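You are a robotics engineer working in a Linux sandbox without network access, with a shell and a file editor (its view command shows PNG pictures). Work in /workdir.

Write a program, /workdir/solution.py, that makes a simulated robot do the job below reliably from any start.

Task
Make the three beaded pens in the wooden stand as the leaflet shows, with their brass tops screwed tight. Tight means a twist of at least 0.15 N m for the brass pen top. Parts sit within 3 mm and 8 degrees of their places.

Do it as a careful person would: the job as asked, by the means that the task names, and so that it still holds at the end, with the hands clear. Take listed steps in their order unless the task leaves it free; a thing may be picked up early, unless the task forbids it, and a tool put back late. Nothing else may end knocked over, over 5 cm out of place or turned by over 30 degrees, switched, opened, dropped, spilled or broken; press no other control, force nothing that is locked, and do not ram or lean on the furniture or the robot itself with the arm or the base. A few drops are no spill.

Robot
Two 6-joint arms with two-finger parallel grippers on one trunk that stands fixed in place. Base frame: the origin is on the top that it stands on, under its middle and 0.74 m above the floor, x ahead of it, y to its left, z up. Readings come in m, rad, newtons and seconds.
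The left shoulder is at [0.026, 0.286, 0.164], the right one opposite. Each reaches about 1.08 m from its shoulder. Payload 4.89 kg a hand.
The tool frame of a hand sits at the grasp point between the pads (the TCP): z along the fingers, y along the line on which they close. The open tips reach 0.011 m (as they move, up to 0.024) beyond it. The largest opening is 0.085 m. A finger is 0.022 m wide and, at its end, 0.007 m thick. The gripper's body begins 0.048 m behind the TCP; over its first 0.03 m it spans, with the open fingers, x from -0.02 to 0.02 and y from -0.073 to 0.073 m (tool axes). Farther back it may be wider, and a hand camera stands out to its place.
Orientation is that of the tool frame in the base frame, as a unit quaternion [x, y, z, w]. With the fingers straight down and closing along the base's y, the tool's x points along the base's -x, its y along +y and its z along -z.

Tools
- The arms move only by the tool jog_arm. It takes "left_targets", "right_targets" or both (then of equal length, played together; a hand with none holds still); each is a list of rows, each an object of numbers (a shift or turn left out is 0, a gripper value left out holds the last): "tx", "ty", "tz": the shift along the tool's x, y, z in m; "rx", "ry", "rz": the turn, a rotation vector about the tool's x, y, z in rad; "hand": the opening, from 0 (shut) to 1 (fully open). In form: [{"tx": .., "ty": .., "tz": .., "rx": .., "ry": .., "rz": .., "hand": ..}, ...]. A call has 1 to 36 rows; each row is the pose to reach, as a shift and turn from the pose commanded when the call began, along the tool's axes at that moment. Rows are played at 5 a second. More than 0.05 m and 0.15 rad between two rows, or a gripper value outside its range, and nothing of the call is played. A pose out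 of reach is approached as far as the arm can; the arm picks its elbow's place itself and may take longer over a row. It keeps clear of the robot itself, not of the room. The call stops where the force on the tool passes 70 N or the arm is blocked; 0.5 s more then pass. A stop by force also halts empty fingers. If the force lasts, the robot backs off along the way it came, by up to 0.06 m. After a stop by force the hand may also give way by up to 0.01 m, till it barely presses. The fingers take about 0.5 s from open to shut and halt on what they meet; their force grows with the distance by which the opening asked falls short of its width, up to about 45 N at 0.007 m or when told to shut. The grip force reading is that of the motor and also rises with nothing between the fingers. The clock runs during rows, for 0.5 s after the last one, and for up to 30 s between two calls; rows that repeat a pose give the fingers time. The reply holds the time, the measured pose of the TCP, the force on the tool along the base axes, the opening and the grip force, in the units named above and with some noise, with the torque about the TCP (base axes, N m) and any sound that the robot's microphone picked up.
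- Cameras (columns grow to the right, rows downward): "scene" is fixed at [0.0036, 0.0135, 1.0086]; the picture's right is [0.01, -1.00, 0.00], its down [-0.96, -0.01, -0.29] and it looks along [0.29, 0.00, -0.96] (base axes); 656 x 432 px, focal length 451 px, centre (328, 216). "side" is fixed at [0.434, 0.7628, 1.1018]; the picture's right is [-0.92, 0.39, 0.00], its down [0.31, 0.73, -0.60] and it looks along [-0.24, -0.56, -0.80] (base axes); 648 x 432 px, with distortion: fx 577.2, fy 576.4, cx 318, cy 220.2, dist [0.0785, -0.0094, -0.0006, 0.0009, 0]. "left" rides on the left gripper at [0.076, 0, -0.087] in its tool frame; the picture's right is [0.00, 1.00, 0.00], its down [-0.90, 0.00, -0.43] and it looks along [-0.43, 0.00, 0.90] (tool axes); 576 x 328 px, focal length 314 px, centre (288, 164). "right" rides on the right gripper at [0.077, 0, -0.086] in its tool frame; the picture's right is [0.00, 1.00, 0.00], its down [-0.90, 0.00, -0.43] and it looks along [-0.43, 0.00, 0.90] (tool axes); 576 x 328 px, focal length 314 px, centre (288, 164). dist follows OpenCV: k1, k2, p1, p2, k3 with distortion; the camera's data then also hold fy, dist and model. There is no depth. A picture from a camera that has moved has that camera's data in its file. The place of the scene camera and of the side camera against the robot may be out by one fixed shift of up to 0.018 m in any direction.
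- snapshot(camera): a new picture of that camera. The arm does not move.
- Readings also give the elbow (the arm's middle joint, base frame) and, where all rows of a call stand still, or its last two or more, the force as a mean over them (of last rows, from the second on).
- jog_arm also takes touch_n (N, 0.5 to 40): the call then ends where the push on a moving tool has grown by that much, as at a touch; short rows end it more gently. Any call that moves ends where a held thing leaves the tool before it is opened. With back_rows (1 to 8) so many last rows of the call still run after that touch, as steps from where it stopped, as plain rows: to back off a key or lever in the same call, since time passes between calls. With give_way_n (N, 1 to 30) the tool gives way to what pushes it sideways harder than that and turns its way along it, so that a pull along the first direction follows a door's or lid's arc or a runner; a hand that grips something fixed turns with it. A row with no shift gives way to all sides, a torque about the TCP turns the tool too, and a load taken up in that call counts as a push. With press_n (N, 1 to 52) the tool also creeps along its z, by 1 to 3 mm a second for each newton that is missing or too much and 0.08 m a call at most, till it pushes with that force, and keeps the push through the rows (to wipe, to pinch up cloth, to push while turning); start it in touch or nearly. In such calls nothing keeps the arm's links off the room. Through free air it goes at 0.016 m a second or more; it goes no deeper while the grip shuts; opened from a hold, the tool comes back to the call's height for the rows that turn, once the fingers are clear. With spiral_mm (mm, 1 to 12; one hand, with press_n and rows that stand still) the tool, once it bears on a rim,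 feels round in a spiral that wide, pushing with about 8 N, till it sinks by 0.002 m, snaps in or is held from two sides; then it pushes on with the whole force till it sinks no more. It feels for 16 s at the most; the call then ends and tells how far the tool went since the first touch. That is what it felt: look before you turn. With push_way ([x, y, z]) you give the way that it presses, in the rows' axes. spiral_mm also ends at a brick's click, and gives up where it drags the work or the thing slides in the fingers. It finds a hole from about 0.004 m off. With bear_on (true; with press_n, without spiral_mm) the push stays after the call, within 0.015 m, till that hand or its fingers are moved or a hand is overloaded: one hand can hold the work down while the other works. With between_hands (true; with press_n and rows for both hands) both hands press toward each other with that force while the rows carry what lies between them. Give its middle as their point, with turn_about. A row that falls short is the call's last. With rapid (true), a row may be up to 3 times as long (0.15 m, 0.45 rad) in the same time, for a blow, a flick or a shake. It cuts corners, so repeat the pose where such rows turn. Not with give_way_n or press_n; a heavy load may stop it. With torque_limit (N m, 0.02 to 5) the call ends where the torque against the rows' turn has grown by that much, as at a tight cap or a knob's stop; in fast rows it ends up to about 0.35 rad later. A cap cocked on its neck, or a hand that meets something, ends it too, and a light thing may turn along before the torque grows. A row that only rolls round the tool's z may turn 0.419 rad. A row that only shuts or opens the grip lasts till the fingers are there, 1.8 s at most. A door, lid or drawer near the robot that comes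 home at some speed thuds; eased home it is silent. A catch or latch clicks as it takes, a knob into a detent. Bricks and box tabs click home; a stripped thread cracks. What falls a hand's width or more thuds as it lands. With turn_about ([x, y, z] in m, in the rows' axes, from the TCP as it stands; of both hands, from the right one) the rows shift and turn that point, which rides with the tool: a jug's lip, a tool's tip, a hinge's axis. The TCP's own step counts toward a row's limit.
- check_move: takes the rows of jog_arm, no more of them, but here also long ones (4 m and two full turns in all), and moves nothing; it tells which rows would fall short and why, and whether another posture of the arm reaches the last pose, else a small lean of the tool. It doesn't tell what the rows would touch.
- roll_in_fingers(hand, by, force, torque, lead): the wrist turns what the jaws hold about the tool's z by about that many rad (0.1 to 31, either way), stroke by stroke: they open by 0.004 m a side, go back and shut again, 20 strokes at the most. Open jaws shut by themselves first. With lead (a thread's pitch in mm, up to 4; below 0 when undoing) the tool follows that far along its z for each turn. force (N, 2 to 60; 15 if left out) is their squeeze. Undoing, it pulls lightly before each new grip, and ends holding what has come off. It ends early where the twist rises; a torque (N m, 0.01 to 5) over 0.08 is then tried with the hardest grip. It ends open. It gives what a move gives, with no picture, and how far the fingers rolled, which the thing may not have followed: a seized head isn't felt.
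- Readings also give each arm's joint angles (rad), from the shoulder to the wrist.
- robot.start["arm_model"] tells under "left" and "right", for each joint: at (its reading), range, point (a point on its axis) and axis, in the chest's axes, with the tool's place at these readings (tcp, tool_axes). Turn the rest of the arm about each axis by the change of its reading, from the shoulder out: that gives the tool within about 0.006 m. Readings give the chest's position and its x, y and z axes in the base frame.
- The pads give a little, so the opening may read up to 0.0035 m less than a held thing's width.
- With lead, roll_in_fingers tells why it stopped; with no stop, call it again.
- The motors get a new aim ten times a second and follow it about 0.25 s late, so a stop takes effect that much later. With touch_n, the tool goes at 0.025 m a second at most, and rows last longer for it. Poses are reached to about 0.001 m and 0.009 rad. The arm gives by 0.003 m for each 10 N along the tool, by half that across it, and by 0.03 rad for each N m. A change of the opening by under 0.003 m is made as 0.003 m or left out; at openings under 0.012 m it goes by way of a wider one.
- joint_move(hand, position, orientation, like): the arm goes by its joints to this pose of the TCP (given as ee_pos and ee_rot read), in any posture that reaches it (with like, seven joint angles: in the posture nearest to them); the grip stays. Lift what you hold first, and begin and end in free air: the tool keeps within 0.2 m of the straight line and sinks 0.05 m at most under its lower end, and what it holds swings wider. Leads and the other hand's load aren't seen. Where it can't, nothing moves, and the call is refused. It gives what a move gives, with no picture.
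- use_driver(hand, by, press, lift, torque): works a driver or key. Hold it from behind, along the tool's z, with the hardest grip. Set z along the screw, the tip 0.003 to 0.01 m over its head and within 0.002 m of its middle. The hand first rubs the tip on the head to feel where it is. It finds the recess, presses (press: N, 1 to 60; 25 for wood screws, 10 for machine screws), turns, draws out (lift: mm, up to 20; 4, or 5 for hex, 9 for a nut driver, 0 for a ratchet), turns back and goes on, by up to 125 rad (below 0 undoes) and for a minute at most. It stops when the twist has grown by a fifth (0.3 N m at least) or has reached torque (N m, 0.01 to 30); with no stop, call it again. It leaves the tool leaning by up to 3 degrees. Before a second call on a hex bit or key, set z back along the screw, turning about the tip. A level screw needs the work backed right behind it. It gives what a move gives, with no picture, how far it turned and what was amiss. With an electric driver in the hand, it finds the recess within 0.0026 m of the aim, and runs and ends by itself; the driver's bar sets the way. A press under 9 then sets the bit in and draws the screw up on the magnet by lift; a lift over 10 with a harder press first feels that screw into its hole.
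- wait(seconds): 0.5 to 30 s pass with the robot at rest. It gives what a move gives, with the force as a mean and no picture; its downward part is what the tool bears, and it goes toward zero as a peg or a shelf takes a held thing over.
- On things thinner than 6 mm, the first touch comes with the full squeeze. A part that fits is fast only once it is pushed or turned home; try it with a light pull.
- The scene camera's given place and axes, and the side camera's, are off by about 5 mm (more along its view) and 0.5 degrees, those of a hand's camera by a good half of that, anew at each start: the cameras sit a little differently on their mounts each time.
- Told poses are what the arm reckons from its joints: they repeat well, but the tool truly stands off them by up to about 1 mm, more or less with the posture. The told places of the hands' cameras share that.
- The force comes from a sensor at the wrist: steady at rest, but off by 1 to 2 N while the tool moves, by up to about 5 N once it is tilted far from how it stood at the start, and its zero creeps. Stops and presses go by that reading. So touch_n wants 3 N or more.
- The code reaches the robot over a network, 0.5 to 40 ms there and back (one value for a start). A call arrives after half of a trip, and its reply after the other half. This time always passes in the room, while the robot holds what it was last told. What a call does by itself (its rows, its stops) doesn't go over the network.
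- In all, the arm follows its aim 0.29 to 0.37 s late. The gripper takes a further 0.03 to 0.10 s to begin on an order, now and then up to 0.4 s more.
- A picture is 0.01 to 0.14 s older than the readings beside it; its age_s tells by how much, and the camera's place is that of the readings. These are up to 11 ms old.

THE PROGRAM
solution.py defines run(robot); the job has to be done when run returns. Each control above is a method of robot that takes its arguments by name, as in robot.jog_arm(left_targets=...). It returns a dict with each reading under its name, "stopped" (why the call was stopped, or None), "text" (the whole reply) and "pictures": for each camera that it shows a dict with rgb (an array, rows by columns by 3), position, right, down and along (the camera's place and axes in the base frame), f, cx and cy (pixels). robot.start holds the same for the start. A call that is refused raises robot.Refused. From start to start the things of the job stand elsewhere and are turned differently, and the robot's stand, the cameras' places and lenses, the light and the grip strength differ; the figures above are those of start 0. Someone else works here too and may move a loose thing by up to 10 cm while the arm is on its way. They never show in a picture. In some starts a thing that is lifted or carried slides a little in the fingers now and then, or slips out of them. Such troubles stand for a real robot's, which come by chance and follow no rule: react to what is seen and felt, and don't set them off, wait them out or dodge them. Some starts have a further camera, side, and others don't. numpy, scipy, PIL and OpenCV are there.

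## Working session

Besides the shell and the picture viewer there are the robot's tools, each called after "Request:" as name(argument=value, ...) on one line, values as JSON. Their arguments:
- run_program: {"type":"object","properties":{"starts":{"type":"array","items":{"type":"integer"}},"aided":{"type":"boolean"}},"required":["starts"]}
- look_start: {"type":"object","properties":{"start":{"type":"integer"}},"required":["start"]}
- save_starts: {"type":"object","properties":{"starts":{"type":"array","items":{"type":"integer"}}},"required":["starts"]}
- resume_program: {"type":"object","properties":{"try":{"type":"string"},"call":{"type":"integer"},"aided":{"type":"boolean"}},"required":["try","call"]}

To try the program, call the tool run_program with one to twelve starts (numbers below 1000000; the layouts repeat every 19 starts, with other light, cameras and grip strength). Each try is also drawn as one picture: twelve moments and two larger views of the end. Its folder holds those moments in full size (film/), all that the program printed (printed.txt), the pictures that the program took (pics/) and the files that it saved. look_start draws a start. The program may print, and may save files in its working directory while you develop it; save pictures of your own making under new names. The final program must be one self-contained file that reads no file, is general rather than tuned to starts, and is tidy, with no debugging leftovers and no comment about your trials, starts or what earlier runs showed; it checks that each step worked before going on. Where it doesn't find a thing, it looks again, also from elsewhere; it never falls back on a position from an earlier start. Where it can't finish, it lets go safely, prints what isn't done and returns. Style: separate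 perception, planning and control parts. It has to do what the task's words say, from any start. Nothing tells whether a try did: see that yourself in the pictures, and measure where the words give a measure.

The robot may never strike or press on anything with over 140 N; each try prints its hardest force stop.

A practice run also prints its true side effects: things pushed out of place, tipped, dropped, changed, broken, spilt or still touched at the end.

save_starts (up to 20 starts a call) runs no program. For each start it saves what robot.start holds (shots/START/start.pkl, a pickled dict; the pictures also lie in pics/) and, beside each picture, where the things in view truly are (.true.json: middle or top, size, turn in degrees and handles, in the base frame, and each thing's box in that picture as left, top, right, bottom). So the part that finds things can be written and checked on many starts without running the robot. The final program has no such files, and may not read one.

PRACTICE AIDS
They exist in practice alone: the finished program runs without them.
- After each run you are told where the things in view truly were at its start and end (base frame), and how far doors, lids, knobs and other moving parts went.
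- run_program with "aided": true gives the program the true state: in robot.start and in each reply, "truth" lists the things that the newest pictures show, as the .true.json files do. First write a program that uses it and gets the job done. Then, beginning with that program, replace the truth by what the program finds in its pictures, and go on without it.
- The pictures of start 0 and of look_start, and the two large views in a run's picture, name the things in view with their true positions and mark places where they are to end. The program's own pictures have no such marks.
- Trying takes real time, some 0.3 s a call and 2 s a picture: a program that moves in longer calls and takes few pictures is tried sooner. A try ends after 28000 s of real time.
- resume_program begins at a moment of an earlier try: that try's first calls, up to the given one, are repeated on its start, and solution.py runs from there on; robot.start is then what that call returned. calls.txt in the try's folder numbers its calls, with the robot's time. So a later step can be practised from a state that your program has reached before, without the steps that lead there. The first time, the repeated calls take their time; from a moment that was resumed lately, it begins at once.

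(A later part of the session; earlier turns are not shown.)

```bash
cd /workdir; cat src/t_job.py
```

```text
# =============================================================================
# Control: the steps of the job
# =============================================================================

SHUT = 0.0


class Fitter:
    """Fetches pens, beads and tops, and puts them in their places."""

    def __init__(self, crew):
        self.crew, self.rig, self.scene = crew, crew.rig, crew.scene

    def approach(self, thing):
        """Bring a hand over a thing, ready to take it; returns the hand and its grasp."""
        ways = reaches(self.rig.arms, self.scene, thing, self.rig.poses())
        for _ in range(24):
            if not ways:
                break
            hand, park, grasp = way = ways[0]
            self.crew.park(other(hand), park)
            if self.crew.try_going(hand, [grasp.pose.moved(grasp.back)], LOOK_OPENING, [thing], -1.04 * grasp.back):
                return hand, grasp
            ways = [reach for reach in ways if not reach.resembles(way)]
        raise Trouble(f"no hand can take the {thing.kind.name}")

    def take(self, thing):
        """Pick up a thing that has been inspected; returns the hand that holds it."""
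        hand, grasp = self.approach(thing)
        shift = shift_of(self.crew.look(hand), thing)
        if shift is None:
            raise Trouble(f"the {thing.kind.name} is no longer where it was")
        thing.pose = thing.pose.moved(shift)
        start, far = grasp.pose.moved(shift + 0.85 * grasp.back), 0.85 * length(grasp.back)
        self.rig.play(hand, [start, start], grasp.opening)
        if self.rig.feel_along(hand, start, -unit(grasp.back), [(far - 0.018, 0.005), (far, 0.003)]) < far - 0.002:
            raise Trouble(f"the fingers met something on their way to the {thing.kind.name}")
        self.rig.grip(hand, SHUT)
        if not self.rig.feels(hand, thing.kind):
            raise Trouble(f"the fingers missed the {thing.kind.name}")
        self.rig.held[hand] = as_gripped(self.crew.look(hand), thing)
        self.scene.forget(lambda loose: loose is thing)
        self.rig.slide(hand, grasp.pose.moved(shift + grasp.back), 0.012)
        return hand

    def set_down(self, hand):
        """Put what a hand holds on the open table, so that it is easy to take again."""
        held = self.rig.held[hand]
        opening = held.kind.shape.width + 0.012

        def plan(room):
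            spots = free_spots(self.scene, self.rig.pose(hand).p * [1, 0.7, 0])[:120:4]
            choices = (set_down_poses(room, held, spot, foresight) for foresight in (True, False) for spot in spots)
            return next(filter(None, choices), None)

        goals = [pose.moved(0.03 * UP) for pose in self.crew.make_room(hand, plan, opening)]
        above = self.crew.go(hand, goals, onward=-0.032 * UP)
        self.rig.feel_along(hand, above, -UP, [(0.024, 0.005), (0.032, 0.001)], 4.0)
        pose = self.rig.pose(hand).carry(held.pose)
        self.rig.let_go(hand, opening)
        self.rig.slide(hand, above.moved(0.015 * UP), 0.01)
        self.scene.loose.insert(0, Thing(held.kind, pose))

    def fetch(self, kind):
        """Get a part into a hand, fit to be placed; returns that hand."""
        for _ in range(6):
            thing = self.crew.find(kind)
            hand = self.take(thing)
            if thing.upright or kind.shape is BARREL and points_away(thing.pose.R[:, 2], self.rig.pose(hand).R[:, 2]):
                return hand
            self.set_down(hand)
        raise Trouble(f"the {kind.name} could not be set upright")

    def aim(self, hand, index, mouth, seat):
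        """Bring a held part over a socket or rod, looking at both from two sides.

        mouth and seat are the heights of the part's middle where it begins to go in and where it
        ends. Returns the two views and the yaw at which the hand can go down.
        """
        held = self.rig.held[hand]
        hover = mouth + (0.045 if held.kind.shape is BARREL else 0.022)

        def plan(room):
            return placing_yaws(room, held, self.scene.above(index, seat), hover - seat, self.rig.pose(hand))

        yaws = self.crew.make_room(hand, plan, held.kind.shape.width + 0.008, [index])
        goals = [aligned(held, self.scene.above(index, hover), UP, yaw) for yaw in yaws]
        views = [self.crew.look_at(hand, self.scene.above(index, mouth - held.kind.shape.half), goals[:1])]
        goal = self.crew.go(hand, goals, onward=(seat - hover - 0.003) * UP)
        views.append(self.crew.look(hand))
        fit = study_held(views[-1].without(self.scene.brasswork()), held)
        if fit.support < 0.3:
            raise Trouble(f"the {held.kind.name} does not sit in the fingers as it should")
        held.pose = fit.pose
        for view in views:
            view.hide(view.hand.carry(held.pose).to_base(1.05 * held.kind.shape.points))
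        self.scene.confirm_stand(views)
        return views, yaws[[pose is goal for pose in goals].index(True)]

    def lower(self, hand, mouth, axis, yaw, depth, enough):
        """Lower a held part along axis from where its middle is at mouth, by depth at most; returns by how much.

        Where it meets something before it has gone in by enough, it is lifted and tried a little aside.
        """
        held, run_up = self.rig.held[hand], 0.004
        stretches = [(run_up + min(0.004, depth), 0.0012), (run_up + depth - 0.004, 0.005),
                     (run_up + depth + 0.0015, 0.0012)]
        for aside in ((0, 0), (1, 0), (-1, 0), (0, 1), (0, -1), (2, 0), (-2, 0)):
            self.rig.slide(hand, aligned(held, mouth + 0.011 * axis, axis, yaw))
            R = self.rig.pose(hand).R
            start = Pose(mouth + run_up * axis + R @ (np.array([*aside, 0]) * 0.0012 - held.pose.p), R)
            self.rig.slide(hand, start)
            went = self.rig.feel_along(hand, start, -axis, stretches, 4.0) - run_up
            if went > enough:
                return went
            self.rig.slide(hand, start)
        raise Trouble(f"the {held.kind.name} would not go in")

    def withdraw(self, hand, index, axis, rise):
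        """Let go of a part that has been fitted, and lift the hand off it."""
        self.scene.stacks[index].append(self.rig.held[hand].kind)
        self.rig.let_go(hand, self.rig.opening(hand) + 0.009)
        self.rig.slide(hand, self.rig.pose(hand).moved(rise * axis), 0.015)

    def fit_pen(self, hand, index):
        mouth = SOCKETS[index, 2] - PEN_POINT
        _, yaw = self.aim(hand, index, mouth, SEATED_PEN_HEIGHT)
        depth = mouth - SEATED_PEN_HEIGHT
        self.lower(hand, self.scene.above(index, mouth), UP, yaw, depth, depth - 0.012)
        self.withdraw(hand, index, UP, 0.085)

    def fit_on_rod(self, hand, index):
        shape, stack = self.rig.held[hand].kind.shape, self.scene.stacks[index]
        depth = TOP_RESTS_BY if shape is TOP else PEN_END - stack_height(stack[1:])
        views, yaw = self.aim(hand, index, ROD_END_HEIGHT + shape.half, ROD_END_HEIGHT + shape.half - depth)
        rod = study_rod(views, self.scene.socket(index), stack)
        if rod is None:
            raise Trouble(f"the {stack[0].name} is not in the stand as it should be")
        axis = rod.R[:, 2]
        went = self.lower(hand, rod.to_base((PEN_END + shape.half) * UP), axis, yaw, depth, min(depth / 2, 0.008))
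        self.withdraw(hand, index, axis, went + 0.04)

    def add(self, index):
        """Put the next part of a pen in its place, and see that it is there."""
        stack = self.scene.stacks[index]
        kind, count = RECIPE[index][len(stack)], len(stack)
        hand = next((hand for hand in HANDS if self.rig.held[hand]), None)
        if hand and self.rig.held[hand].kind != kind:
            self.set_down(hand)
            hand = None
        hand = hand or self.fetch(kind)
        (self.fit_pen if kind.shape is BARREL else self.fit_on_rod)(hand, index)
        if not last_in_place([self.crew.look(hand)], self.scene.socket(index), stack):
            self.crew.recount(index)
        if len(stack) <= count:
            raise Trouble(f"the {kind.name} did not stay in its place")
        self.scene.forget(lambda thing: thing.kind not in self.scene.wanted())


class Tightener:
    """Screws the tops home with one hand while the other keeps the pen from spinning."""
    SNUG_TWIST, SURE_TWIST, FULL_TWIST = 0.08, 0.18, 0.21

    def __init__(self, crew):
        self.crew, self.rig, self.scene = crew, crew.rig, crew.scene

    def hold_barrel(self, index):
        """Grip a pen below its beads; returns the teamwork chosen."""
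        kind = RECIPE[index][0]
        for teamwork in teamworks(self.rig.arms, self.scene, index)[:8]:
            hand, hold = teamwork.holder, teamwork.hold
            back = -HOLD_RUN_UP * hold.R[:, 2]
            self.crew.park(other(hand))
            if self.crew.try_going(hand, [hold.moved(back)], HOLD_OPENING, onward=-back):
                break
        else:
            raise Trouble(f"the hands cannot both reach the {kind.name}")
        aside = barrel_aside(self.crew.look(hand), kind, self.scene.above(index, HOLD_HEIGHT))
        if aside is None:
            raise Trouble(f"the {kind.name} is no longer where it was")
        start, far = hold.moved(0.8 * back + aside), 0.8 * HOLD_RUN_UP
        self.rig.slide(hand, start)
        if self.rig.feel_along(hand, start, hold.R[:, 2], [(far, 0.004)], 8.0) < far - 0.003:
            raise Trouble(f"the fingers met something on their way to the {kind.name}")
        self.rig.grip(hand, SHUT)
        if not self.rig.feels(hand, kind):
            raise Trouble(f"the fingers missed the {kind.name}")
        return teamwork

    def locate_top(self, index, hand):
        """The pose of the top on a pen, with z along the pen."""
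        for views in self.crew.stack_views(index, hand):
            if top := study_top(views[-3:], self.scene.socket(index), RECIPE[index]):
                return top
        raise Trouble(f"the top of the {RECIPE[index][0].name} was not seen")

    def straddle(self, hand, top, yaws):
        """Bring the open fingers down on both sides of a top, at the first of the yaws that can be reached."""
        axis = top.R[:, 2]
        goals = [screw_pose(top.p + 0.04 * axis, axis, yaw) for yaw in yaws]
        start = self.crew.go(hand, goals, SCREW_OPENING, onward=-0.045 * axis).moved(-0.01 * axis)
        self.rig.slide(hand, start)
        if self.rig.feel_along(hand, start, -axis, [(0.03, 0.004)]) < 0.028:
            raise Trouble("the fingers met something on their way to a brass top")
        return start.moved(-0.03 * axis)

    def grip_top(self, hand):
        self.rig.grip(hand, SHUT)
        if not self.rig.feels(hand, BRASS_TOP):
            raise Trouble("the fingers missed a brass top")

    def spin(self, hand, angle):
        """Turn a gripped top quickly, following its thread down; whether it turned lightly all the way."""
        sink = 0.0002 + THREAD_PITCH * angle / (2 * np.pi)
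        rows = [{"tz": sink, "rz": float(mark)} for mark in np.linspace(0, angle, int(angle / 0.36) + 2)]
        return not self.rig.jog(hand, rows, torque_limit=self.SNUG_TWIST)

    def wring(self, hand, angle, idle):
        """Turn a gripped top in small steps till it is tight; returns the twist that it bore at rest.

        idle is the wrist's torque with the fingers open.
        """
        twists = [0.0]
        for _ in range(int(angle / 0.06)):
            self.rig.jog(hand, [{"rz": 0.06}] * 3)
            twists.append(float((idle - self.rig.torque(hand)) @ self.rig.pose(hand).R[:, 2]))
            if twists[-1] > self.FULL_TWIST and twists[-2] > self.SURE_TWIST:
                break
        return max(map(np.mean, zip(twists, twists[1:])))

    def screw(self, hand, start, span):
        """Turn the top between the fingers, in strokes of span from the tool pose start, till it is tight."""
        turned, snug, twists = 0.0, False, []
        while turned < 2.5 * np.pi * (TOP_SEATS_BY - TOP_RESTS_BY) / THREAD_PITCH:
            idle, roll = self.rig.torque(hand), self.rig.roll(hand)
            self.grip_top(hand)
            twist = self.wring(hand, min(span, 0.8), idle) if snug else 0.0
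            snug = twist > self.SNUG_TWIST if snug else not self.spin(hand, span)
            angle = abs(self.rig.roll(hand) - roll)
            self.rig.grip(hand, SCREW_OPENING)
            twists.append(twist)
            if twist > self.SURE_TWIST or sum(twist > TIGHT_TWIST for twist in twists) >= 3:
                return
            turned += angle
            start = start.moved(THREAD_PITCH * angle / (2 * np.pi) * start.R[:, 2] * (not twist))
            self.rig.jog(hand, [{"rz": float(mark)} for mark in np.linspace(0, -angle, int(angle / 0.4) + 2)[1:]])
            self.rig.play(hand, [start] * 3)
        raise Trouble("a brass top does not get tight")

    def tighten(self, index):
        holder, _, (high, low) = self.hold_barrel(index)
        turner = other(holder)
        top = self.locate_top(index, turner)
        start = self.straddle(turner, top, np.arange(high, low + 0.9, -0.26))
        span = (bearing(-start.R[:, 0]) - low) % (2 * np.pi)
        self.screw(turner, start, min(span, high - low))
        self.crew.back_off(turner)
        self.crew.go(turner, parks(self.rig.arms[turner].side))
        self.crew.back_off(holder)

    def straighten(self, index):
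        """See that a finished pen stands straight in its socket, with its top screwed down."""
        for _ in range(4):
            hand = self.crew.looker_for(self.scene.above(index, ROD_END_HEIGHT))
            top = self.locate_top(index, hand)
            lean = top.p - self.scene.above(index, top.p[2])
            if length(lean) < 0.002:
                return
            held = Thing(BRASS_TOP, screw_pose(top.p, UP, 0.0).inverse().carry(upright_at(top.p)))
            room = self.crew.room(hand, SCREW_OPENING, [index])
            start = self.straddle(hand, top, placing_yaws(room, held, top.p, 0.04, self.rig.pose(hand)))
            self.grip_top(hand)
            self.rig.slide(hand, Pose(start.p - lean, leaning(UP, top.R[:, 2]) @ start.R), 0.002)
            self.crew.back_off(hand)
        raise Trouble(f"the {RECIPE[index][0].name} does not stay upright")


class Job:
    """The steps of the leaflet in their order, each tried again after a fresh look where it fails."""
    TRIES = 6

    def __init__(self, robot):
        self.crew = Crew(robot)
        self.fitter, self.tightener = Fitter(self.crew), Tightener(self.crew)
        self.tight, self.straight = set(), set()

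    def steps_left(self):
        """What is still to do, as (words, socket, action, the set that records it)."""
        pens = list(enumerate(parts[0].name for parts in RECIPE))
        return ([(f"place the {RECIPE[index][layer].name} of socket {index + 1}", index, self.fitter.add, set())
                 for layer in range(len(RECIPE[0])) for index, _ in pens
                 if len(self.crew.scene.stacks[index]) <= layer]
                + [(f"tighten the top of the {name}", index, self.tightener.tighten, self.tight)
                   for index, name in pens if index not in self.tight]
                + [(f"check that the {name} stands straight", index, self.tightener.straighten, self.straight)
                   for index, name in pens if index not in self.straight])

    def regroup(self, index, failures):
        """Back off, and look at the table and at the pen in work anew."""
        rig, scene = self.crew.rig, self.crew.scene
        for hand in sorted(HANDS, key=lambda hand: -rig.pose(hand).p[2]):
            self.crew.back_off(hand)
        for hand in HANDS:
            if rig.held[hand] and rig.held[hand].kind.shape is not BARREL and failures % 2 == 0:
                self.fitter.set_down(hand)
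        wanted = scene.wanted()
        self.crew.survey()
        if scene.stacks[index] or failures > 1:
            self.crew.recount(index)
        if len(scene.wanted()) > len(wanted):
            self.crew.survey()

    def work(self):
        failures, setback = collections.Counter(), False
        self.crew.rise()
        while steps := self.steps_left():
            words, index, action, done = steps[0]
            try:
                if not self.crew.scene.boards:
                    self.crew.survey()
                elif setback:
                    self.regroup(index, failures[words])
                else:
                    action(index)
                    done.add(index)
                setback = False
            except Trouble:
                failures[words] += 1
                setback = True
                if failures[words] >= self.TRIES:
                    raise

    def finish(self):
        """Put down what is still held, and take the hands away."""
        for hand in sorted(HANDS, key=lambda hand: -self.crew.rig.pose(hand).p[2]):
            self.crew.back_off(hand)
        for hand in HANDS:
            if self.crew.rig.held[hand]:
                self.fitter.set_down(hand)
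        for hand in HANDS:
            self.crew.park(hand)


def run(robot):
    job = Job(robot)
    for part in (job.work, job.finish):
        try:
            part()
        except Trouble as trouble:
            print(f"Gave up: {trouble}.")
    if steps := job.steps_left():
        print("Not done:", "; ".join(words for words, *_ in steps) + ".")
```

```bash
cd /workdir; cat src/s_crew.py src/r_rig.py; cat dev/spy.py
```

```text
# =============================================================================
# Control: moving among the things, and looking at them
# =============================================================================

class Crew:
    """Both arms with their cameras, and the scene that these keep up to date."""
    SAFE_HEIGHT, CLOSE_RANGE = 0.36, 0.25

    def __init__(self, robot):
        self.rig, self.scene = Rig(robot), Scene()
        self.lenses, self.rounds = {}, itertools.count()

    def room(self, hand, opening=None, skip=()):
        state = self.rig.state(hand)
        return Room(self.rig.arms, hand, state._replace(opening=opening or state.opening),
                    self.rig.state(other(hand)), obstacles_of(self.scene, skip))

    def try_going(self, hand, goals, opening=None, skip=(), onward=np.zeros(3)):
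        """Go by a clear way to the first of the goals that has one, and from which the arm can also
        shift by onward. Returns that goal, or None."""
        narrower = opening if opening and opening < self.rig.opening(hand) - 0.003 else None
        room, start = self.room(hand, narrower, skip), self.rig.pose(hand)
        ways = ((goal, legs) for search, count in ((room.routes, 16), (room.detours, 2))
                for goal in goals[:count] for legs in itertools.islice(search(start, goal), 2))
        for goal, legs in ways:
            if not self.rig.agrees(hand, [pose for leg in legs for pose in leg] + line(goal, goal.moved(onward))):
                continue
            if stopped := self.rig.follow(hand, legs, opening=narrower):
                raise Trouble(f"the {hand} arm was stopped on its way: {stopped}")
            if opening and opening > self.rig.opening(hand) + 0.003:
                self.rig.grip(hand, opening)
            return goal
        return None

    def go(self, hand, goals, *how, **more):
        goal = self.try_going(hand, goals, *how, **more)
        if goal is None:
            raise NoWay(f"the {hand} arm has no clear way")
        return goal

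    def park(self, hand, place=None):
        """Send a hand to a park. The other hand first leaves if it could be shut in or bars the way."""
        side, mate = self.rig.arms[hand].side, other(hand)
        place = place or parks(side)[0]
        opening = None if self.rig.held[hand] else LOOK_OPENING
        if length(self.rig.pose(hand).p - place.p) < 0.01:
            return
        if side * self.rig.pose(mate).p[1] > 0.12:
            self.try_going(mate, parks(-side))
        if not self.try_going(hand, [place], opening):
            self.go(mate, parks(-side))
            self.go(hand, [place], opening)

    def make_room(self, hand, plan, opening, skip=()):
        """Park the other hand where plan(room) finds options for this one, and return these."""
        mate = self.rig.pose(other(hand))
        choices = rooms(self.rig.arms, hand, HandState(ORIGIN, opening), obstacles_of(self.scene, skip))
        for place, room in sorted(choices[:3], key=lambda choice: length(choice[0].p - mate.p) > 0.01) + choices[3:]:
            if options := plan(room):
                self.park(other(hand), place)
                return options
        raise Trouble(f"the {hand} arm has no room to work")

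    def look(self, hand):
        return View(self.rig.shoot(hand), self.lenses[hand], self.CLOSE_RANGE)

    def look_at(self, hand, place, taken=(), skip=()):
        """A close view of a place, from another side than that of the tool poses taken."""
        opening = None if self.rig.held[hand] else LOOK_OPENING
        room = self.room(hand, opening, skip)
        self.go(hand, look_poses(room, place, self.rig.pose(hand), taken), opening, skip)
        return self.look(hand)

    def rise(self):
        """Lift both hands straight up, above all that stands on the table."""
        for hand in HANDS:
            pose = self.rig.pose(hand)
            if pose.p[2] < self.SAFE_HEIGHT - 0.005:
                self.rig.slide(hand, pose.at_height(self.SAFE_HEIGHT), 0.03)

    def back_off(self, hand):
        """Draw a hand back from whatever it is at; it keeps hold of a loose part."""
        pose, held = self.rig.pose(hand), self.rig.held[hand]
        if pose.p[2] > 0.22 or self.room(hand).gaps([pose])[0] > 0.02:
            return
        if not held and self.rig.opening(hand) < SCREW_OPENING - 0.003:
            self.rig.grip(hand, SCREW_OPENING)
        way = -pose.R[:, 2] if angle_between(pose.R[:, 2], -UP) > 0.8 else UP
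        self.rig.follow(hand, [line(pose, pose.moved(0.06 * way))], 0.012)

    def survey(self):
        """Look over the whole table with both hands, each time from elsewhere."""
        round_, views = next(self.rounds), []
        for hand in sorted(HANDS, key=lambda hand: -abs(self.rig.pose(hand).p[1])):
            self.park(other(hand))
            opening, shots = None if self.rig.held[hand] else MAX_OPENING, []
            for station in survey_poses(self.rig.arms[hand].side, round_):
                if (self.room(hand, opening).clearance([station]) > Room.TRAVEL_MARGIN
                        and self.try_going(hand, [station], opening)):
                    shots.append(self.rig.shoot(hand))
            if hand not in self.lenses:
                self.lenses[hand] = calibrate(shots)
            views += [View(shot, self.lenses[hand]) for shot in shots]
        self.scene.take_in(views)

    def looker_for(self, place, planned=()):
        """Choose a hand that sees a place from many sides, and park the other one out of its way.

        planned lists pairs of a hand and the other one's park that are to be preferred.
        """
        arms, obstacles, counts = self.rig.arms, obstacles_of(self.scene), []
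        hands = sorted(HANDS, key=lambda hand: (0.3 * length(self.rig.pose(hand).p - place) - arms[hand].side * place[1]
                                                + bool(self.rig.held[hand])))
        pairs = [*planned, *((hand, park) for hand in hands for park in parks(-arms[hand].side))]
        for hand, park in pairs:
            room = Room(arms, hand, HandState(ORIGIN, LOOK_OPENING), HandState(park, LOOK_OPENING), obstacles)
            counts.append(len(look_poses(room, place, self.rig.pose(hand))))
            if counts[-1] >= 60:
                break
        hand, park = pairs[np.argmax(counts)]
        self.park(other(hand), park)
        return hand

    def inspect(self, thing):
        """Look at a loose thing from several sides and renew its pose; False if it is not there."""
        ways = reaches(self.rig.arms, self.scene, thing, self.rig.poses())
        hand, views = self.looker_for(thing.pose.p, [way[:2] for way in ways[:1]]), []
        while len(views) < 4:
            views.append(self.look_at(hand, thing.pose.p, [view.hand for view in views]))
            self.scene.mask(views[-1])
            if len(views) == 1:
                self.scene.respot(views[0], thing)
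                continue
            fit = study_loose(views, thing)
            if fit.support < 0.3:
                return False
            if fit.support > 0.55 and (thing.kind.shape is not ROUND or mouth_seen(views, ROUND, fit.pose)):
                thing.pose = fit.pose
                self.scene.refine_around(views, thing)
                self.scene.settle(thing)
                return True
        return False

    def find(self, kind):
        """A loose part of a kind, seen from close by."""
        for thing in [thing for thing in self.scene.loose if thing.kind == kind][:4]:
            with contextlib.suppress(NoWay):
                if self.inspect(thing):
                    return thing
            self.scene.forget(lambda other_thing: other_thing is thing)
        raise Trouble(f"the {kind.name} was not found")

    def stack_views(self, index, hand=None):
        """Ever longer lists of close views of what stands in a socket, from two sides to four."""
        place, views = self.scene.above(index, ROD_END_HEIGHT), []
        hand = hand or self.looker_for(place)
        while len(views) < 4:
            views.append(self.look_at(hand, place, [view.hand for view in views]))
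            if len(views) > 1:
                self.scene.confirm_stand(views)
                yield views

    def recount(self, index):
        """See how far the pen in a socket has really got."""
        stack, parts = self.scene.stacks[index], RECIPE[index]
        stack[:] = stack or parts[:1]
        for views in self.stack_views(index):
            counts = range(min(len(stack) + 1, len(parts)), 0, -1)
            count = next((n for n in counts if last_in_place(views, self.scene.socket(index), parts[:n])), 0)
            if count >= len(stack):
                break
        stack[:] = parts[:count]


# =============================================================================
# Control: the robot's calls
# =============================================================================

def as_rows(start, poses):
    """Poses as rows of jog_arm: shifts and turns from start, along its axes."""
    rows, last = [], np.zeros(3)
    for pose in poses:
        vector = turn_between(start.R, pose.R)
        if length(vector - last) > np.pi:
            vector = vector * (1 - 2 * np.pi / length(vector))
        last = vector
        values = map(float, [*start.to_local(pose.p), *vector])
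        rows.append(dict(zip(("tx", "ty", "tz", "rx", "ry", "rz"), values)))
    return rows


class Rig:
    """The robot, with its latest readings and what each hand holds (posed in the tool frame)."""
    MAX_ROWS = 36
    LEAST_TURN = 0.012  # The wrist does not follow smaller turns, and asking for them only shifts the tool.

    def __init__(self, robot):
        self.robot, self.reading = robot, robot.start
        self.arms = {hand: Arm(hand, robot.start) for hand in HANDS}
        self.held = dict.fromkeys(HANDS)

    def pose(self, hand):
        return Pose(np.array(self.reading[hand + "_ee_pos"], float),
                    Rotation.from_quat(self.reading[hand + "_ee_rot"]).as_matrix())

    def poses(self):
        return {hand: self.pose(hand) for hand in HANDS}

    def opening(self, hand):
        return self.reading[hand + "_opening"]

    def roll(self, hand):
        return self.reading[hand + "_joint angles"][-1]

    def torque(self, hand):
        return np.array(self.reading[hand + "_torque"])

    def state(self, hand):
        return HandState(self.pose(hand), self.opening(hand), load_balls(self.held[hand]))

    def feels(self, hand, kind):
        """Whether the fingers have halted as they would on a part of this kind."""
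        return kind.shape.width - 0.004 < self.opening(hand) < 2 * kind.shape.radius + 0.003

    def jog(self, hand, rows, **options):
        """Play rows; returns why the call stopped early, or None."""
        try:
            self.reading = self.robot.jog_arm(**{hand + "_targets": rows}, **options)
        except self.robot.Refused as refusal:
            raise Trouble(f"the {hand} arm refused a move: {refusal}") from refusal
        for holder, held in self.held.items():
            if held and self.opening(holder) < 0.004:
                self.held[holder] = None
                raise Trouble(f"the {held.kind.name} slipped out of the {holder} hand")
        return self.reading["stopped"]

    def play(self, hand, poses, opening=None, **options):
        """Move through poses, one a row; returns why the move stopped early, or None."""
        calls = -(-len(poses) // self.MAX_ROWS)
        for part in np.array_split(np.arange(len(poses)), calls):
            start, goals = self.pose(hand), [poses[i] for i in part]
            if all(length(turn_between(start.R, goal.R)) < self.LEAST_TURN for goal in goals):
                goals = [Pose(goal.p, start.R) for goal in goals]
            rows = as_rows(start, goals)
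            if opening is not None:
                rows[0]["hand"] = min(opening / MAX_OPENING, 1.0)
            stopped = self.jog(hand, rows, **options)
            if stopped:
                return stopped
        return None

    def follow(self, hand, legs, step=0.04, twist=0.13, **options):
        poses = [pose for leg in legs for pose in timed(leg, step, twist)]
        return self.play(hand, poses + poses[-1:], **options)

    def slide(self, hand, goal, step=0.02, **options):
        """Go straight to goal through free air."""
        if stopped := self.follow(hand, [line(self.pose(hand), goal)], step, **options):
            raise Trouble(f"the {hand} hand was stopped: {stopped}")

    def feel_along(self, hand, start, way, stretches, force=5.0, opening=None):
        """Move from about start along a way, through stretches (to how far, step a row), till a touch.

        Returns how far from start the hand has got.
        """
        marks = [0.0]
        for end, step in stretches:
            if end > marks[-1]:
                marks += list(np.linspace(marks[-1], end, int((end - marks[-1]) / step) + 2)[1:])
        self.play(hand, [start.moved(mark * way) for mark in marks + marks[-1:]], opening, touch_n=force)
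        return float((self.pose(hand).p - start.p) @ way)

    def grip(self, hand, opening):
        self.jog(hand, [{"hand": min(opening / MAX_OPENING, 1.0)}])

    def let_go(self, hand, opening):
        self.held[hand] = None
        self.grip(hand, opening)

    def agrees(self, hand, poses):
        """Whether the robot itself finds that the arm can pass through these poses."""
        picks = np.unique(np.linspace(0, len(poses) - 1, self.MAX_ROWS).astype(int))
        rows = as_rows(self.pose(hand), [poses[i] for i in picks])
        try:
            return "fall short" not in self.robot.check_move(**{hand + "_targets": rows})["text"]
        except self.robot.Refused:
            return False

    def shoot(self, hand):
        """A picture from a hand's camera, with where the hand and the rest of the robot were."""
        own, _ = self.arms[hand].link_balls(self.arms[hand].joints([self.pose(hand)]))
        balls = np.concatenate([own, self.arms[other(hand)].balls(self.state(other(hand)))], 1)[0]
        return Shot(self.robot.snapshot(camera=hand)["pictures"][hand], self.pose(hand), self.opening(hand), balls)


# ---- dev spy: logs results of perception and steps ----
def _mm(v): return '['+' '.join('%.1f'%(1000*x) for x in v)+']'
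_R=[None]
def _truth(kind,near):
    r=_R[0]
    if not r or not r.truth: return None
    nm='top' if kind.shape is TOP else (('blue' if kind.colour=='navy' else kind.colour)+' beadable' if kind.shape is BARREL else kind.name)
    c=[t for t in r.truth if nm in t['name']]
    if not c: return None
    return min(c,key=lambda t:length(np.array(t['centre'])-near))
def _err(kind,pose,up=0):
    p=pose.to_base(UP*(0.0235 if kind.shape is BARREL else 0))
    t=_truth(kind,p)
    return '' if t is None else ' ERR'+_mm(p-t['centre'])+' ttilt %s'%t.get('tilt')
def _fit(f): return '%s tilt %.1f sup %.2f hits %.0f'%(_mm(f.pose.p),np.degrees(angle_between(f.pose.R[:,2],UP)),f.support,f.hits)
def _spy(owner,name,show):
    fn=owner[name] if isinstance(owner,dict) else getattr(owner,name)
    def w(*a,**k):
        try: r=fn(*a,**k)
        except Trouble as e:
            if not getattr(e,'_l',0): log('  #%d t%.0f %s TROUBLE %s'%(_R[0].n,_R[0].t,name,e)); e._l=1
            raise
        try: s=show(r,*a,**k)
        except Exception as e: s='spyfail %r'%e
        if s is not None: log('  #%d t%.0f %s %s'%(_R[0].n,_R[0].t,name,s))
        return r
    if isinstance(owner,dict): owner[name]=w
    else: setattr(owner,name,w)
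_G=globals()
_spy(_G,'study_part',lambda f,v,k,*a:'%s n%d %s%s'%(k.name,len(v),_fit(f),_err(k,f.pose)))
for _n in ('study_standing_pen','study_lying_pen'): _spy(_G,_n,lambda f,v,k,*a:'%s %s%s'%(k.name,_fit(f),_err(k,f.pose)))
_spy(_G,'as_gripped',lambda h,v,t:_mm(h.pose.p)+' size_err'+_mm(h.size_error)+_err(h.kind,v.hand.carry(h.pose)))
_spy(_G,'shift_of',lambda r,v,t:'None' if r is None else _mm(r)+_err(t.kind,t.pose.moved(r)))
_spy(_G,'study_held',lambda f,v,h:'was %s now %s%s'%(_mm(h.pose.p),_fit(f),_err(h.kind,v.hand.carry(f.pose))))
_spy(_G,'study_last',lambda r,v,so,st,*a:'%s n%d %s%s'%(st[-1].name,len(v),_fit(r[0]),_err(st[-1],r[0].pose)))
_spy(_G,'study_rod',lambda r,v,so,st:'None' if r is None else 'tip '+_mm(r.to_base(PEN_END*UP))+_err(st[0],r))
_spy(_G,'fit_stand',lambda f,v,g:_fit(f)+' d'+_mm(f.pose.p-g.p))
_spy(_G,'barrel_aside',lambda r,*a:'None' if r is None else _mm(r))
_spy(_G,'reaches',lambda r,ar,sc,th,*a:'%s %d'%(th.kind.name,len(r))+(' %s cost %.1f'%(r[0].hand,r[0].grasp.cost) if r else ''))
_spy(Scene,'take_in',lambda r,s,v:'%d views; '%len(v)+', '.join('%s %s'%(t.kind.name,_mm(t.pose.p[:2])) for t in s.loose))
_spy(Rig,'feel_along',lambda r,s,h,p,w,st,*a:'%s went %.1f of %.1f z %.1f off %s F %s %s'%(h,r*1000,st[-1][0]*1000,1000*s.pose(h).p[2],_mm((s.pose(h).p-p.p-r*w)@p.R[:,:2]),s.reading[h+'_contact_force'],(s.reading['stopped'] or '')[:18]))
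_spy(Rig,'agrees',lambda r,*a:None if r else 'NO')
_spy(Fitter,'take',lambda r,s,t:'%s opening %.1f'%(r,1000*s.rig.opening(r)))
_spy(Tightener,'spin',lambda r,s,h,a:None if r else 'stopped (span %.1f) z %.1f'%(a,1000*s.rig.pose(h).p[2]))
_spy(Tightener,'wring',lambda r,s,h,*a:'%.3f'%r)
_spy(Fitter,'add',lambda r,s,i:'DONE %s cpu %.0f'%(s.scene.stacks[i][-1].name,_tm.process_time()))
_spy(Tightener,'tighten',lambda r,s,i:'DONE %d'%i)
_spy(Tightener,'straighten',lambda r,s,i:'DONE %d'%i)
_spy(Tightener,'hold_barrel',lambda r,s,i:'%s span %.1f'%(r.holder,r.yaws[0]-r.yaws[1]))
_spy(Crew,'recount',lambda r,s,i:'%d -> %d'%(i,len(s.scene.stacks[i])))
_spy(Fitter,'set_down',lambda *a:'')
_spy(Job,'regroup',lambda *a:'')
_spy(Crew,'survey',lambda *a:None)
_spy(Rig,'jog',lambda r,s,h,rows,**k:'STOP '+s.reading['text'].split('\n')[-1][:200]+' | '+str(r)[:150] if (r and not k) or 'out of reach' in s.reading['text'] or 'heard' in s.reading['text'] else None)
_spy(Room,'detours',lambda *a:'')
_run=run
def run(robot):
    _R[0]=_Rec(robot)
    try: _run(_R[0])
    except Exception: log(_tb.format_exc()); print(_tb.format_exc()[-300:])
    log('END calls %d t %.0f'%(_R[0].n,_R[0].t))
```

```bash
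cd /workdir; dev/L 025_start8 230 | awk 'NR>70' | grep -n -i 'TROUBLE\|regroup\|recount\|STOP \|DONE\|heard' | head -50; echo; dev/L 025_start8 200 | grep -n 'red round\|white disc' | tail -22
```

```text
10:  #196 t338 add DONE yellow disc bead cpu 50
24:  #223 t378 add DONE white disc bead cpu 55
38:  #250 t419 add DONE blue round bead cpu 60
52:  #277 t460 add DONE purple faceted bead cpu 66
57:  #290 t486 add TROUBLE the green faceted bead was not found
63:  #333 t542 recount 0 -> 3
64:  #333 t542 regroup 
78:  #359 t583 add DONE green faceted bead cpu 81
92:  #386 t623 add DONE orange disc bead cpu 86
106:  #413 t662 add DONE pink round bead cpu 90
121:  #440 t700 add DONE brass top cpu 95
135:  #469 t744 add DONE brass top cpu 100
149:  #498 t789 add DONE brass top cpu 105
155:  #513 t817 jog STOP heard: thud | None
159:  #570 t934 tighten DONE 0
169:  #663 t1107 tighten DONE 1
178:  #735 t1247 tighten DONE 2
181:  #745 t1262 straighten DONE 0
184:  #751 t1267 straighten DONE 1
187:  #759 t1278 straighten DONE 2

2:  #24 t28 take_in 6 views; gold pen [340.0 -348.0], red round bead [290.0 190.0], white disc bead [354.0 172.0], green faceted bead [390.0 60.0], brass top [290.0 -292.0], brass top [296.0 -252.0], br
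39:  #105 t184 reaches red round bead 772 left cost 0.2
40:  #114 t200 study_part red round bead n2 [289.9 190.0 16.5] tilt 1.4 sup 0.85 hits 95 ERR[-0.1 -0.0 0.5] ttilt 0
41:  #114 t200 reaches red round bead 674 left cost 0.2
51:  #134 t231 study_last red round bead n1 [303.2 56.0 104.0] tilt 0.0 sup 0.91 hits 25 ERR[0.2 -0.0 0.0] ttilt 0
52:  #134 t231 add DONE red round bead cpu 38
81:  #196 t338 reaches white disc bead 996 left cost 0.4
82:  #203 t348 study_part white disc bead n2 [354.9 170.0 18.9] tilt 0.4 sup 0.81 hits 116 ERR[-0.1 0.0 0.9] ttilt 0
83:  #203 t348 reaches white disc bead 1018 left cost 0.3
90:  #217 t366 study_last red round bead n2 [302.9 56.0 104.1] tilt 0.0 sup 0.84 hits 45 ERR[-0.1 0.0 0.1] ttilt 0
93:  #223 t378 study_last white disc bead n1 [302.4 56.6 117.1] tilt 0.0 sup 0.87 hits 37 ERR[-0.6 0.6 0.1] ttilt 0
94:  #223 t378 add DONE white disc bead cpu 55
132:  #333 t542 study_last white disc bead n2 [302.4 56.3 117.0] tilt 0.0 sup 0.87 hits 75 ERR[-0.6 0.3 0.0] ttilt 0
144:  #353 t572 study_last white disc bead n2 [302.8 56.5 117.2] tilt 0.0 sup 0.83 hits 67 ERR[-0.2 0.5 0.2] ttilt 0
```

```bash
cd /workdir; for r in 6 11 35; do echo == $r; dev/L 025_start$r 260 | grep -n -i 'TROUBLE\|regroup\|recount\|STOP \|DONE\|heard' | head -40; done
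```

```text
== 6
14:  #51 t95 add DONE gold pen cpu 28
26:  #78 t135 add DONE pink pen cpu 30
38:  #105 t174 add DONE navy pen cpu 32
46:  #124 t204 jog STOP heard: thud, thud, thud | None
48:  #128 t207 add TROUBLE the red round bead does not sit in the fingers as it should
54:  #172 t270 recount 0 -> 1
55:  #172 t270 regroup 
56:  #176 t279 jog STOP heard: thud | None
58:  #180 t283 add TROUBLE the red round bead does not sit in the fingers as it should
66:  #231 t371 recount 0 -> 1
67:  #231 t371 regroup 
91:  #284 t459 add DONE red round bead cpu 70
105:  #315 t508 add DONE teal faceted bead cpu 75
121:  #352 t570 add DONE yellow disc bead cpu 78
134:  #378 t614 jog STOP chest axes: [[1.0, 0.0, 0.0], [0.0, 1.0, 0.0], [0.0, 0.0, 1.0]] | None
137:  #381 t617 add DONE white disc bead cpu 82
138:  #381 t617 add TROUBLE the blue round bead was not found
144:  #414 t662 recount 1 -> 2
145:  #414 t662 regroup 
147:  #416 t669 add TROUBLE the blue round bead was not found
153:  #456 t718 recount 1 -> 2
154:  #456 t718 regroup 
159:  #464 t737 add TROUBLE the blue round bead was not found
165:  #508 t811 recount 1 -> 2
166:  #508 t811 regroup 
167:  #508 t811 add TROUBLE the blue round bead was not found
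173:  #538 t850 recount 1 -> 2
174:  #538 t850 regroup 
175:  #538 t850 add TROUBLE the blue round bead was not found
181:  #580 t903 recount 1 -> 2
182:  #580 t903 regroup 
188:  #588 t923 add TROUBLE the blue round bead was not found
== 11
14:  #53 t97 add DONE gold pen cpu 28
26:  #80 t140 add DONE pink pen cpu 30
38:  #107 t181 add DONE navy pen cpu 33
54:  #136 t228 add DONE red round bead cpu 38
68:  #163 t269 add DONE teal faceted bead cpu 42
82:  #190 t308 add DONE yellow disc bead cpu 47
96:  #217 t347 add DONE white disc bead cpu 52
105:  #240 t386 add TROUBLE the blue round bead does not sit in the fingers as it should
106:  #241 t388 jog TROUBLE the blue round bead slipped out of the right hand
112:  #284 t444 recount 1 -> 2
113:  #284 t444 regroup 
115:  #286 t449 add TROUBLE the blue round bead was not found
121:  #328 t517 recount 1 -> 2
122:  #328 t517 regroup 
124:  #330 t523 add TROUBLE the blue round bead was not found
130:  #360 t562 recount 1 -> 2
131:  #360 t562 regroup 
133:  #362 t569 add TROUBLE the blue round bead was not found
139:  #404 t622 recount 1 -> 2
140:  #404 t622 regroup 
142:  #406 t627 add TROUBLE the blue round bead was not found
== 35
16:  #52 t100 add DONE gold pen cpu 28
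28:  #80 t146 add DONE pink pen cpu 30
41:  #107 t184 add DONE navy pen cpu 33
56:  #140 t242 add DONE red round bead cpu 40
70:  #169 t290 add DONE teal faceted bead cpu 45
86:  #202 t353 add DONE yellow disc bead cpu 51
101:  #229 t392 add DONE white disc bead cpu 56
115:  #256 t433 add DONE blue round bead cpu 62
129:  #283 t471 add DONE purple faceted bead cpu 66
140:  #307 t528 jog TROUBLE the green faceted bead slipped out of the right hand
146:  #351 t584 recount 0 -> 3
147:  #351 t584 regroup 
148:  #351 t584 add TROUBLE the green faceted bead was not found
154:  #393 t650 recount 0 -> 3
155:  #393 t650 regroup 
156:  #393 t650 add TROUBLE the green faceted bead was not found
162:  #423 t689 recount 0 -> 3
163:  #423 t689 regroup 
164:  #423 t689 add TROUBLE the green faceted bead was not found
170:  #465 t742 recount 0 -> 3
171:  #465 t742 regroup 
172:  #465 t742 add TROUBLE the green faceted bead was not found
178:  #507 t808 recount 0 -> 3
179:  #507 t808 regroup 
180:  #507 t808 add TROUBLE the green faceted bead was not found
```

```bash
cd /workdir; dev/L 025_start8 230 | awk 'NR>=215 && NR<=232'; dev/C 025_start8 500 520; ls runs/025_start8 runs/025_start8/film
```

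```text
  #492 t780 study_last pink round bead n2 [303.0 -73.7 128.0] tilt 0.0 sup 0.51 hits 31 ERR[-0.0 0.3 0.0] ttilt 0
  #492 t780 study_rod tip [302.9 -73.7 143.0] ERR[0.1 0.2 0.5] ttilt 0
  #495 t786 feel_along left went 6.2 of 7.5 z 167.7 off [-0.2 0.3] F [-1.1, 0.6, 3.1] 
  #498 t789 study_last brass top n1 [303.3 -74.2 149.2] tilt 0.0 sup 0.89 hits 30 ERR[0.3 -0.2 0.2] ttilt 0
  #498 t789 add DONE brass top cpu 105
  #502 t798 barrel_aside [-0.3 0.3 -0.0]
  #504 t803 feel_along left went 40.2 of 40.0 z 70.5 off [-0.0 -0.7] F [-0.3, -1.2, 0.9] 
  #505 t804 hold_barrel left span 5.8
  #511 t815 fit_stand [303.0 -8.7 0.0] tilt 0.0 sup 0.44 hits 128 d[0.1 0.2 0.0]
  #511 t815 study_last brass top n2 [302.2 56.9 149.0] tilt 0.0 sup 0.91 hits 46 ERR[0.2 -0.1 -0.0] ttilt 0
  #513 t817 jog STOP heard: thud | None
  #515 t821 feel_along right went 30.6 of 30.0 z 166.3 off [0.1 -0.4] F [0.2, -0.2, 0.3] 
  #547 t898 spin stopped (span 5.8) z 163.0
  #564 t920 wring 0.190
  #570 t934 tighten DONE 0
  #577 t948 barrel_aside [-0.1 0.3 0.0]
  #579 t952 feel_along right went 40.5 of 40.0 z 71.0 off [-0.8 0.2] F [0.8, 2.3, -0.2] 
  #580 t954 hold_barrel right span 5.8
#500 jog_arm {'left_targets': "26 rows last {'tx': 0.1694, 'ty': -0.0059, 'tz': 0.1226, 'rx': 0.2743, 'ry': -1.1024, 'rz': 0.4799}"}
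   t 796.7 [0.3422, 0.0961, 0.0946] F [-0.9, -1.3, 1.0] T [0.16, -0.31, -0.05] o 0.0243
#501 jog_arm {'left_targets': "1 rows last {'hand': 0.3283}"}
   t 798.3 [0.3421, 0.0962, 0.0946] F [-0.8, -1.5, 1.1] T [0.18, -0.3, -0.08] o 0.0285
#502 snapshot {'camera': 'left'}
#503 jog_arm {'left_targets': "4 rows last {'tx': 0.0005, 'tz': 0.0102}"}
   t 799.9 [0.3364, 0.0898, 0.0892] F [-0.4, -0.8, 0.9] T [0.12, -0.26, -0.04] o 0.0285
#504 jog_arm {'left_targets': "13 rows last {'tx': -0.0003, 'ty': -0.0005, 'tz': 0.0401}", 'touch_n': 8.0}
   t 803.2 [0.3103, 0.0654, 0.0705] F [-0.3, -1.2, 0.9] T [0.15, -0.25, -0.1] o 0.0285
#505 jog_arm {'left_targets': '1 rows last {}'}
   t 804.3 [0.3104, 0.0653, 0.0706] F [0.0, -1.7, 1.6] T [0.12, -0.29, -0.05] o 0.0096
#506 check_move {'right_targets': "36 rows last {'tx': 0.0356, 'ty': 0.4757, 'tz': 0.1647, 'rx': -0.0003, 'ry': -0.0046, 'rz': -0.7814}"}
    every row is in reach
#507 jog_arm {'right_targets': "17 rows last {'tx': 0.0356, 'ty': 0.4757, 'tz': 0.1647, 'rx': -0.0003, 'ry': -0.0046, 'rz': -0.7814}"}
   t 808.6 [0.3043, 0.0561, 0.1947] F [0.6, -0.8, 0.3] T [0.14, 0.09, 0.01] o 0.0405
#508 snapshot {'camera': 'right'}
#509 check_move {'right_targets': "32 rows last {'tx': 0.0013, 'ty': 0.0013, 'tz': -0.0003, 'rx': 0.0008, 'ry': -0.0028, 'rz': -2.8793}"}
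    every row is in reach
#510 jog_arm {'right_targets': "26 rows last {'tx': 0.0013, 'ty': 0.0013, 'tz': -0.0003, 'rx': 0.0008, 'ry': -0.0028, 'rz': -2.8793}"}
   t 814.9 [0.3029, 0.056, 0.1951] F [0.3, -0.4, 0.1] T [0.1, 0.05, 0.0] o 0.0405
#511 snapshot {'camera': 'right'}
#512 check_move {'right_targets': "6 rows last {'tx': -0.0004, 'ty': -0.0012, 'tz': 0.0332, 'rx': -0.0075, 'ry': -0.002, 'rz': -0.0016}"}
    every row is in reach
#513 jog_arm {'right_targets': "4 rows last {'tx': -0.0003, 'ty': -0.0015, 'tz': -0.0118}"}
   t 816.6 [0.3015, 0.0564, 0.2075] F [0.3, -0.9, -0.4] T [0.15, 0.05, -0.01] o 0.0252
    heard: thud
#514 jog_arm {'right_targets': "4 rows last {'tx': 0.0007, 'ty': -0.0004, 'tz': 0.0106}"}
   t 818.1 [0.3017, 0.0575, 0.1968] F [0.5, -0.9, 0.0] T [0.15, 0.07, 0.01] o 0.0252
#515 jog_arm {'right_targets': "10 rows last {'tx': -0.0001, 'ty': 0.0007, 'tz': 0.0299}", 'touch_n': 5.0}
   t 820.8 [0.302, 0.0574, 0.1663] F [0.2, -0.2, 0.3] T [0.06, 0.04, 0.01] o 0.0252
#516 jog_arm {'right_targets': '1 rows last {}'}
   t 821.9 [0.3021, 0.0573, 0.1665] F [0.7, -0.8, 1.0] T [0.11, 0.05, 0.0] o 0.0156
#517 jog_arm {'right_targets': "17 rows last {'tz': np.float64(0.0008), 'rz': 5.7596}", 'torque_limit': 0.08}
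   t 826.8 [0.3019, 0.0572, 0.1658] F [0.9, -0.2, 0.7] T [0.12, 0.08, 0.01] o 0.0156
#518 jog_arm {'right_targets': "1 rows last {'hand': 0.2931}"}
   t 827.9 [0.3019, 0.0572, 0.1658] F [0.2, -0.5, 0.8] T [0.11, 0.04, 0.0] o 0.0243
#519 jog_arm {'right_targets': "15 rows last {'rz': -5.759}"}
   t 831.6 [0.3018, 0.0572, 0.1657] F [0.0, -0.1, 0.7] T [0.04, 0.02, 0.0] o 0.0243
#520 jog_arm {'right_targets': "3 rows last {'tx': 0.0001, 'ty': 0.0004, 'tz': -0.0006}"}
   t 833.0 [0.3027, 0.0568, 0.1667] F [0.0, 0.0, 0.3] T [0.03, 0.01, -0.01] o 0.0243
runs/025_start8:
calls.txt
film
film.png
log.txt
pics
printed.txt
rec.pkl
solution.py

runs/025_start8/film:
00_0s.png
01_62s.png
02_107s.png
03_156s.png
04_221s.png
05_314s.png
06_395s.png
07_547s.png
08_760s.png
09_940s.png
10_1104s.png
11_1283s.png
```

View /workdir/runs/025_start8/film.png

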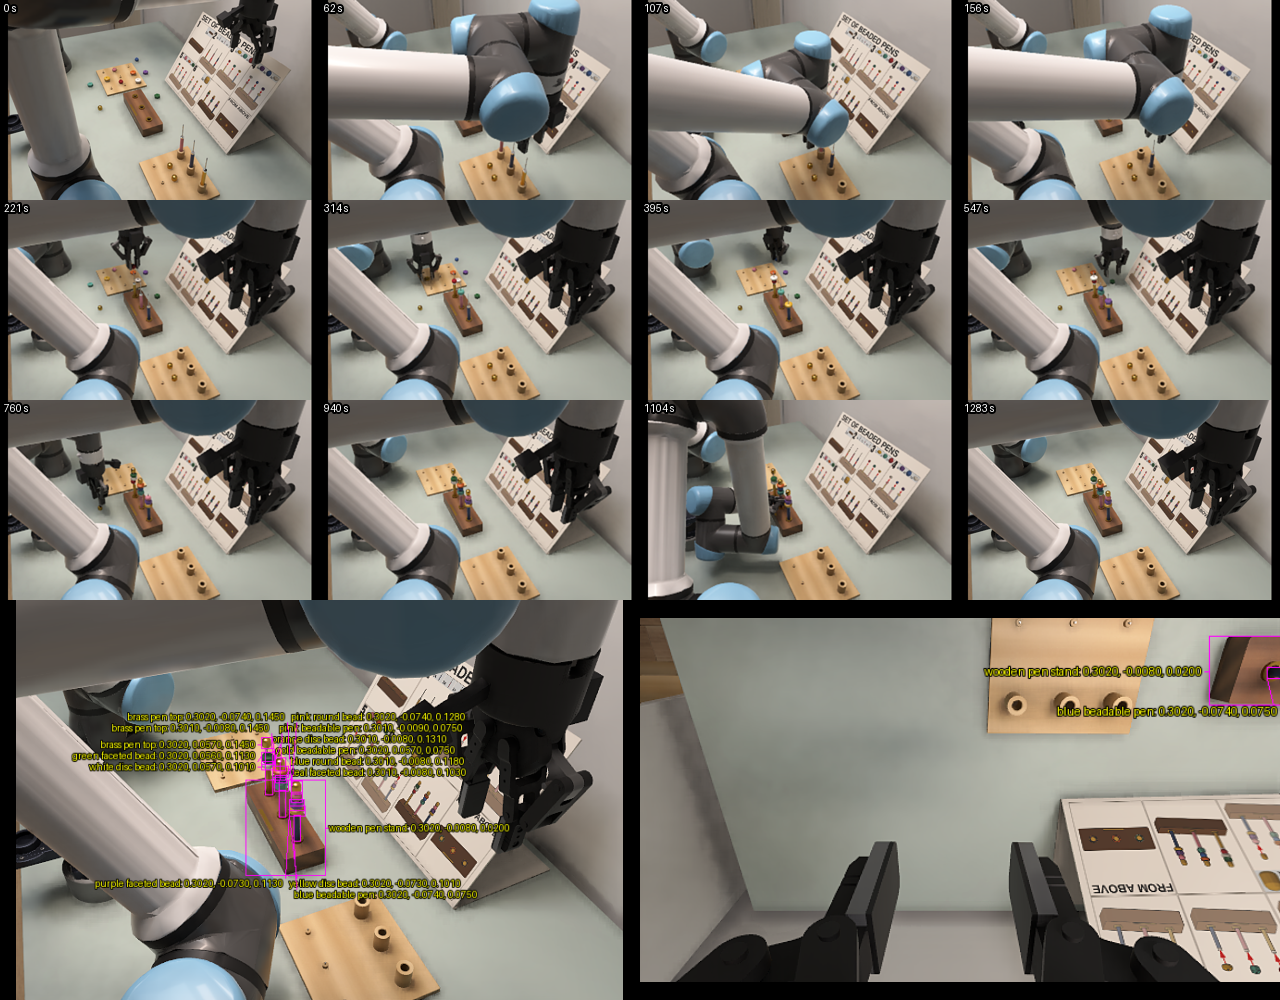

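```bash
cd /workdir; cat dev/S; dev/S 025_start8 498 578
```

```text
#!/usr/bin/env python3
import sys; sys.path.insert(0,'/workdir/dev')
from lib import *
V=run_views(sys.argv[1]); a,b=map(int,sys.argv[2:4]); n=[i for i in V.numbers if a<=i<=b]; print(n); sheet(V,n,3 if len(n)>4 else 2)
[498, 502, 508, 511, 577]
```

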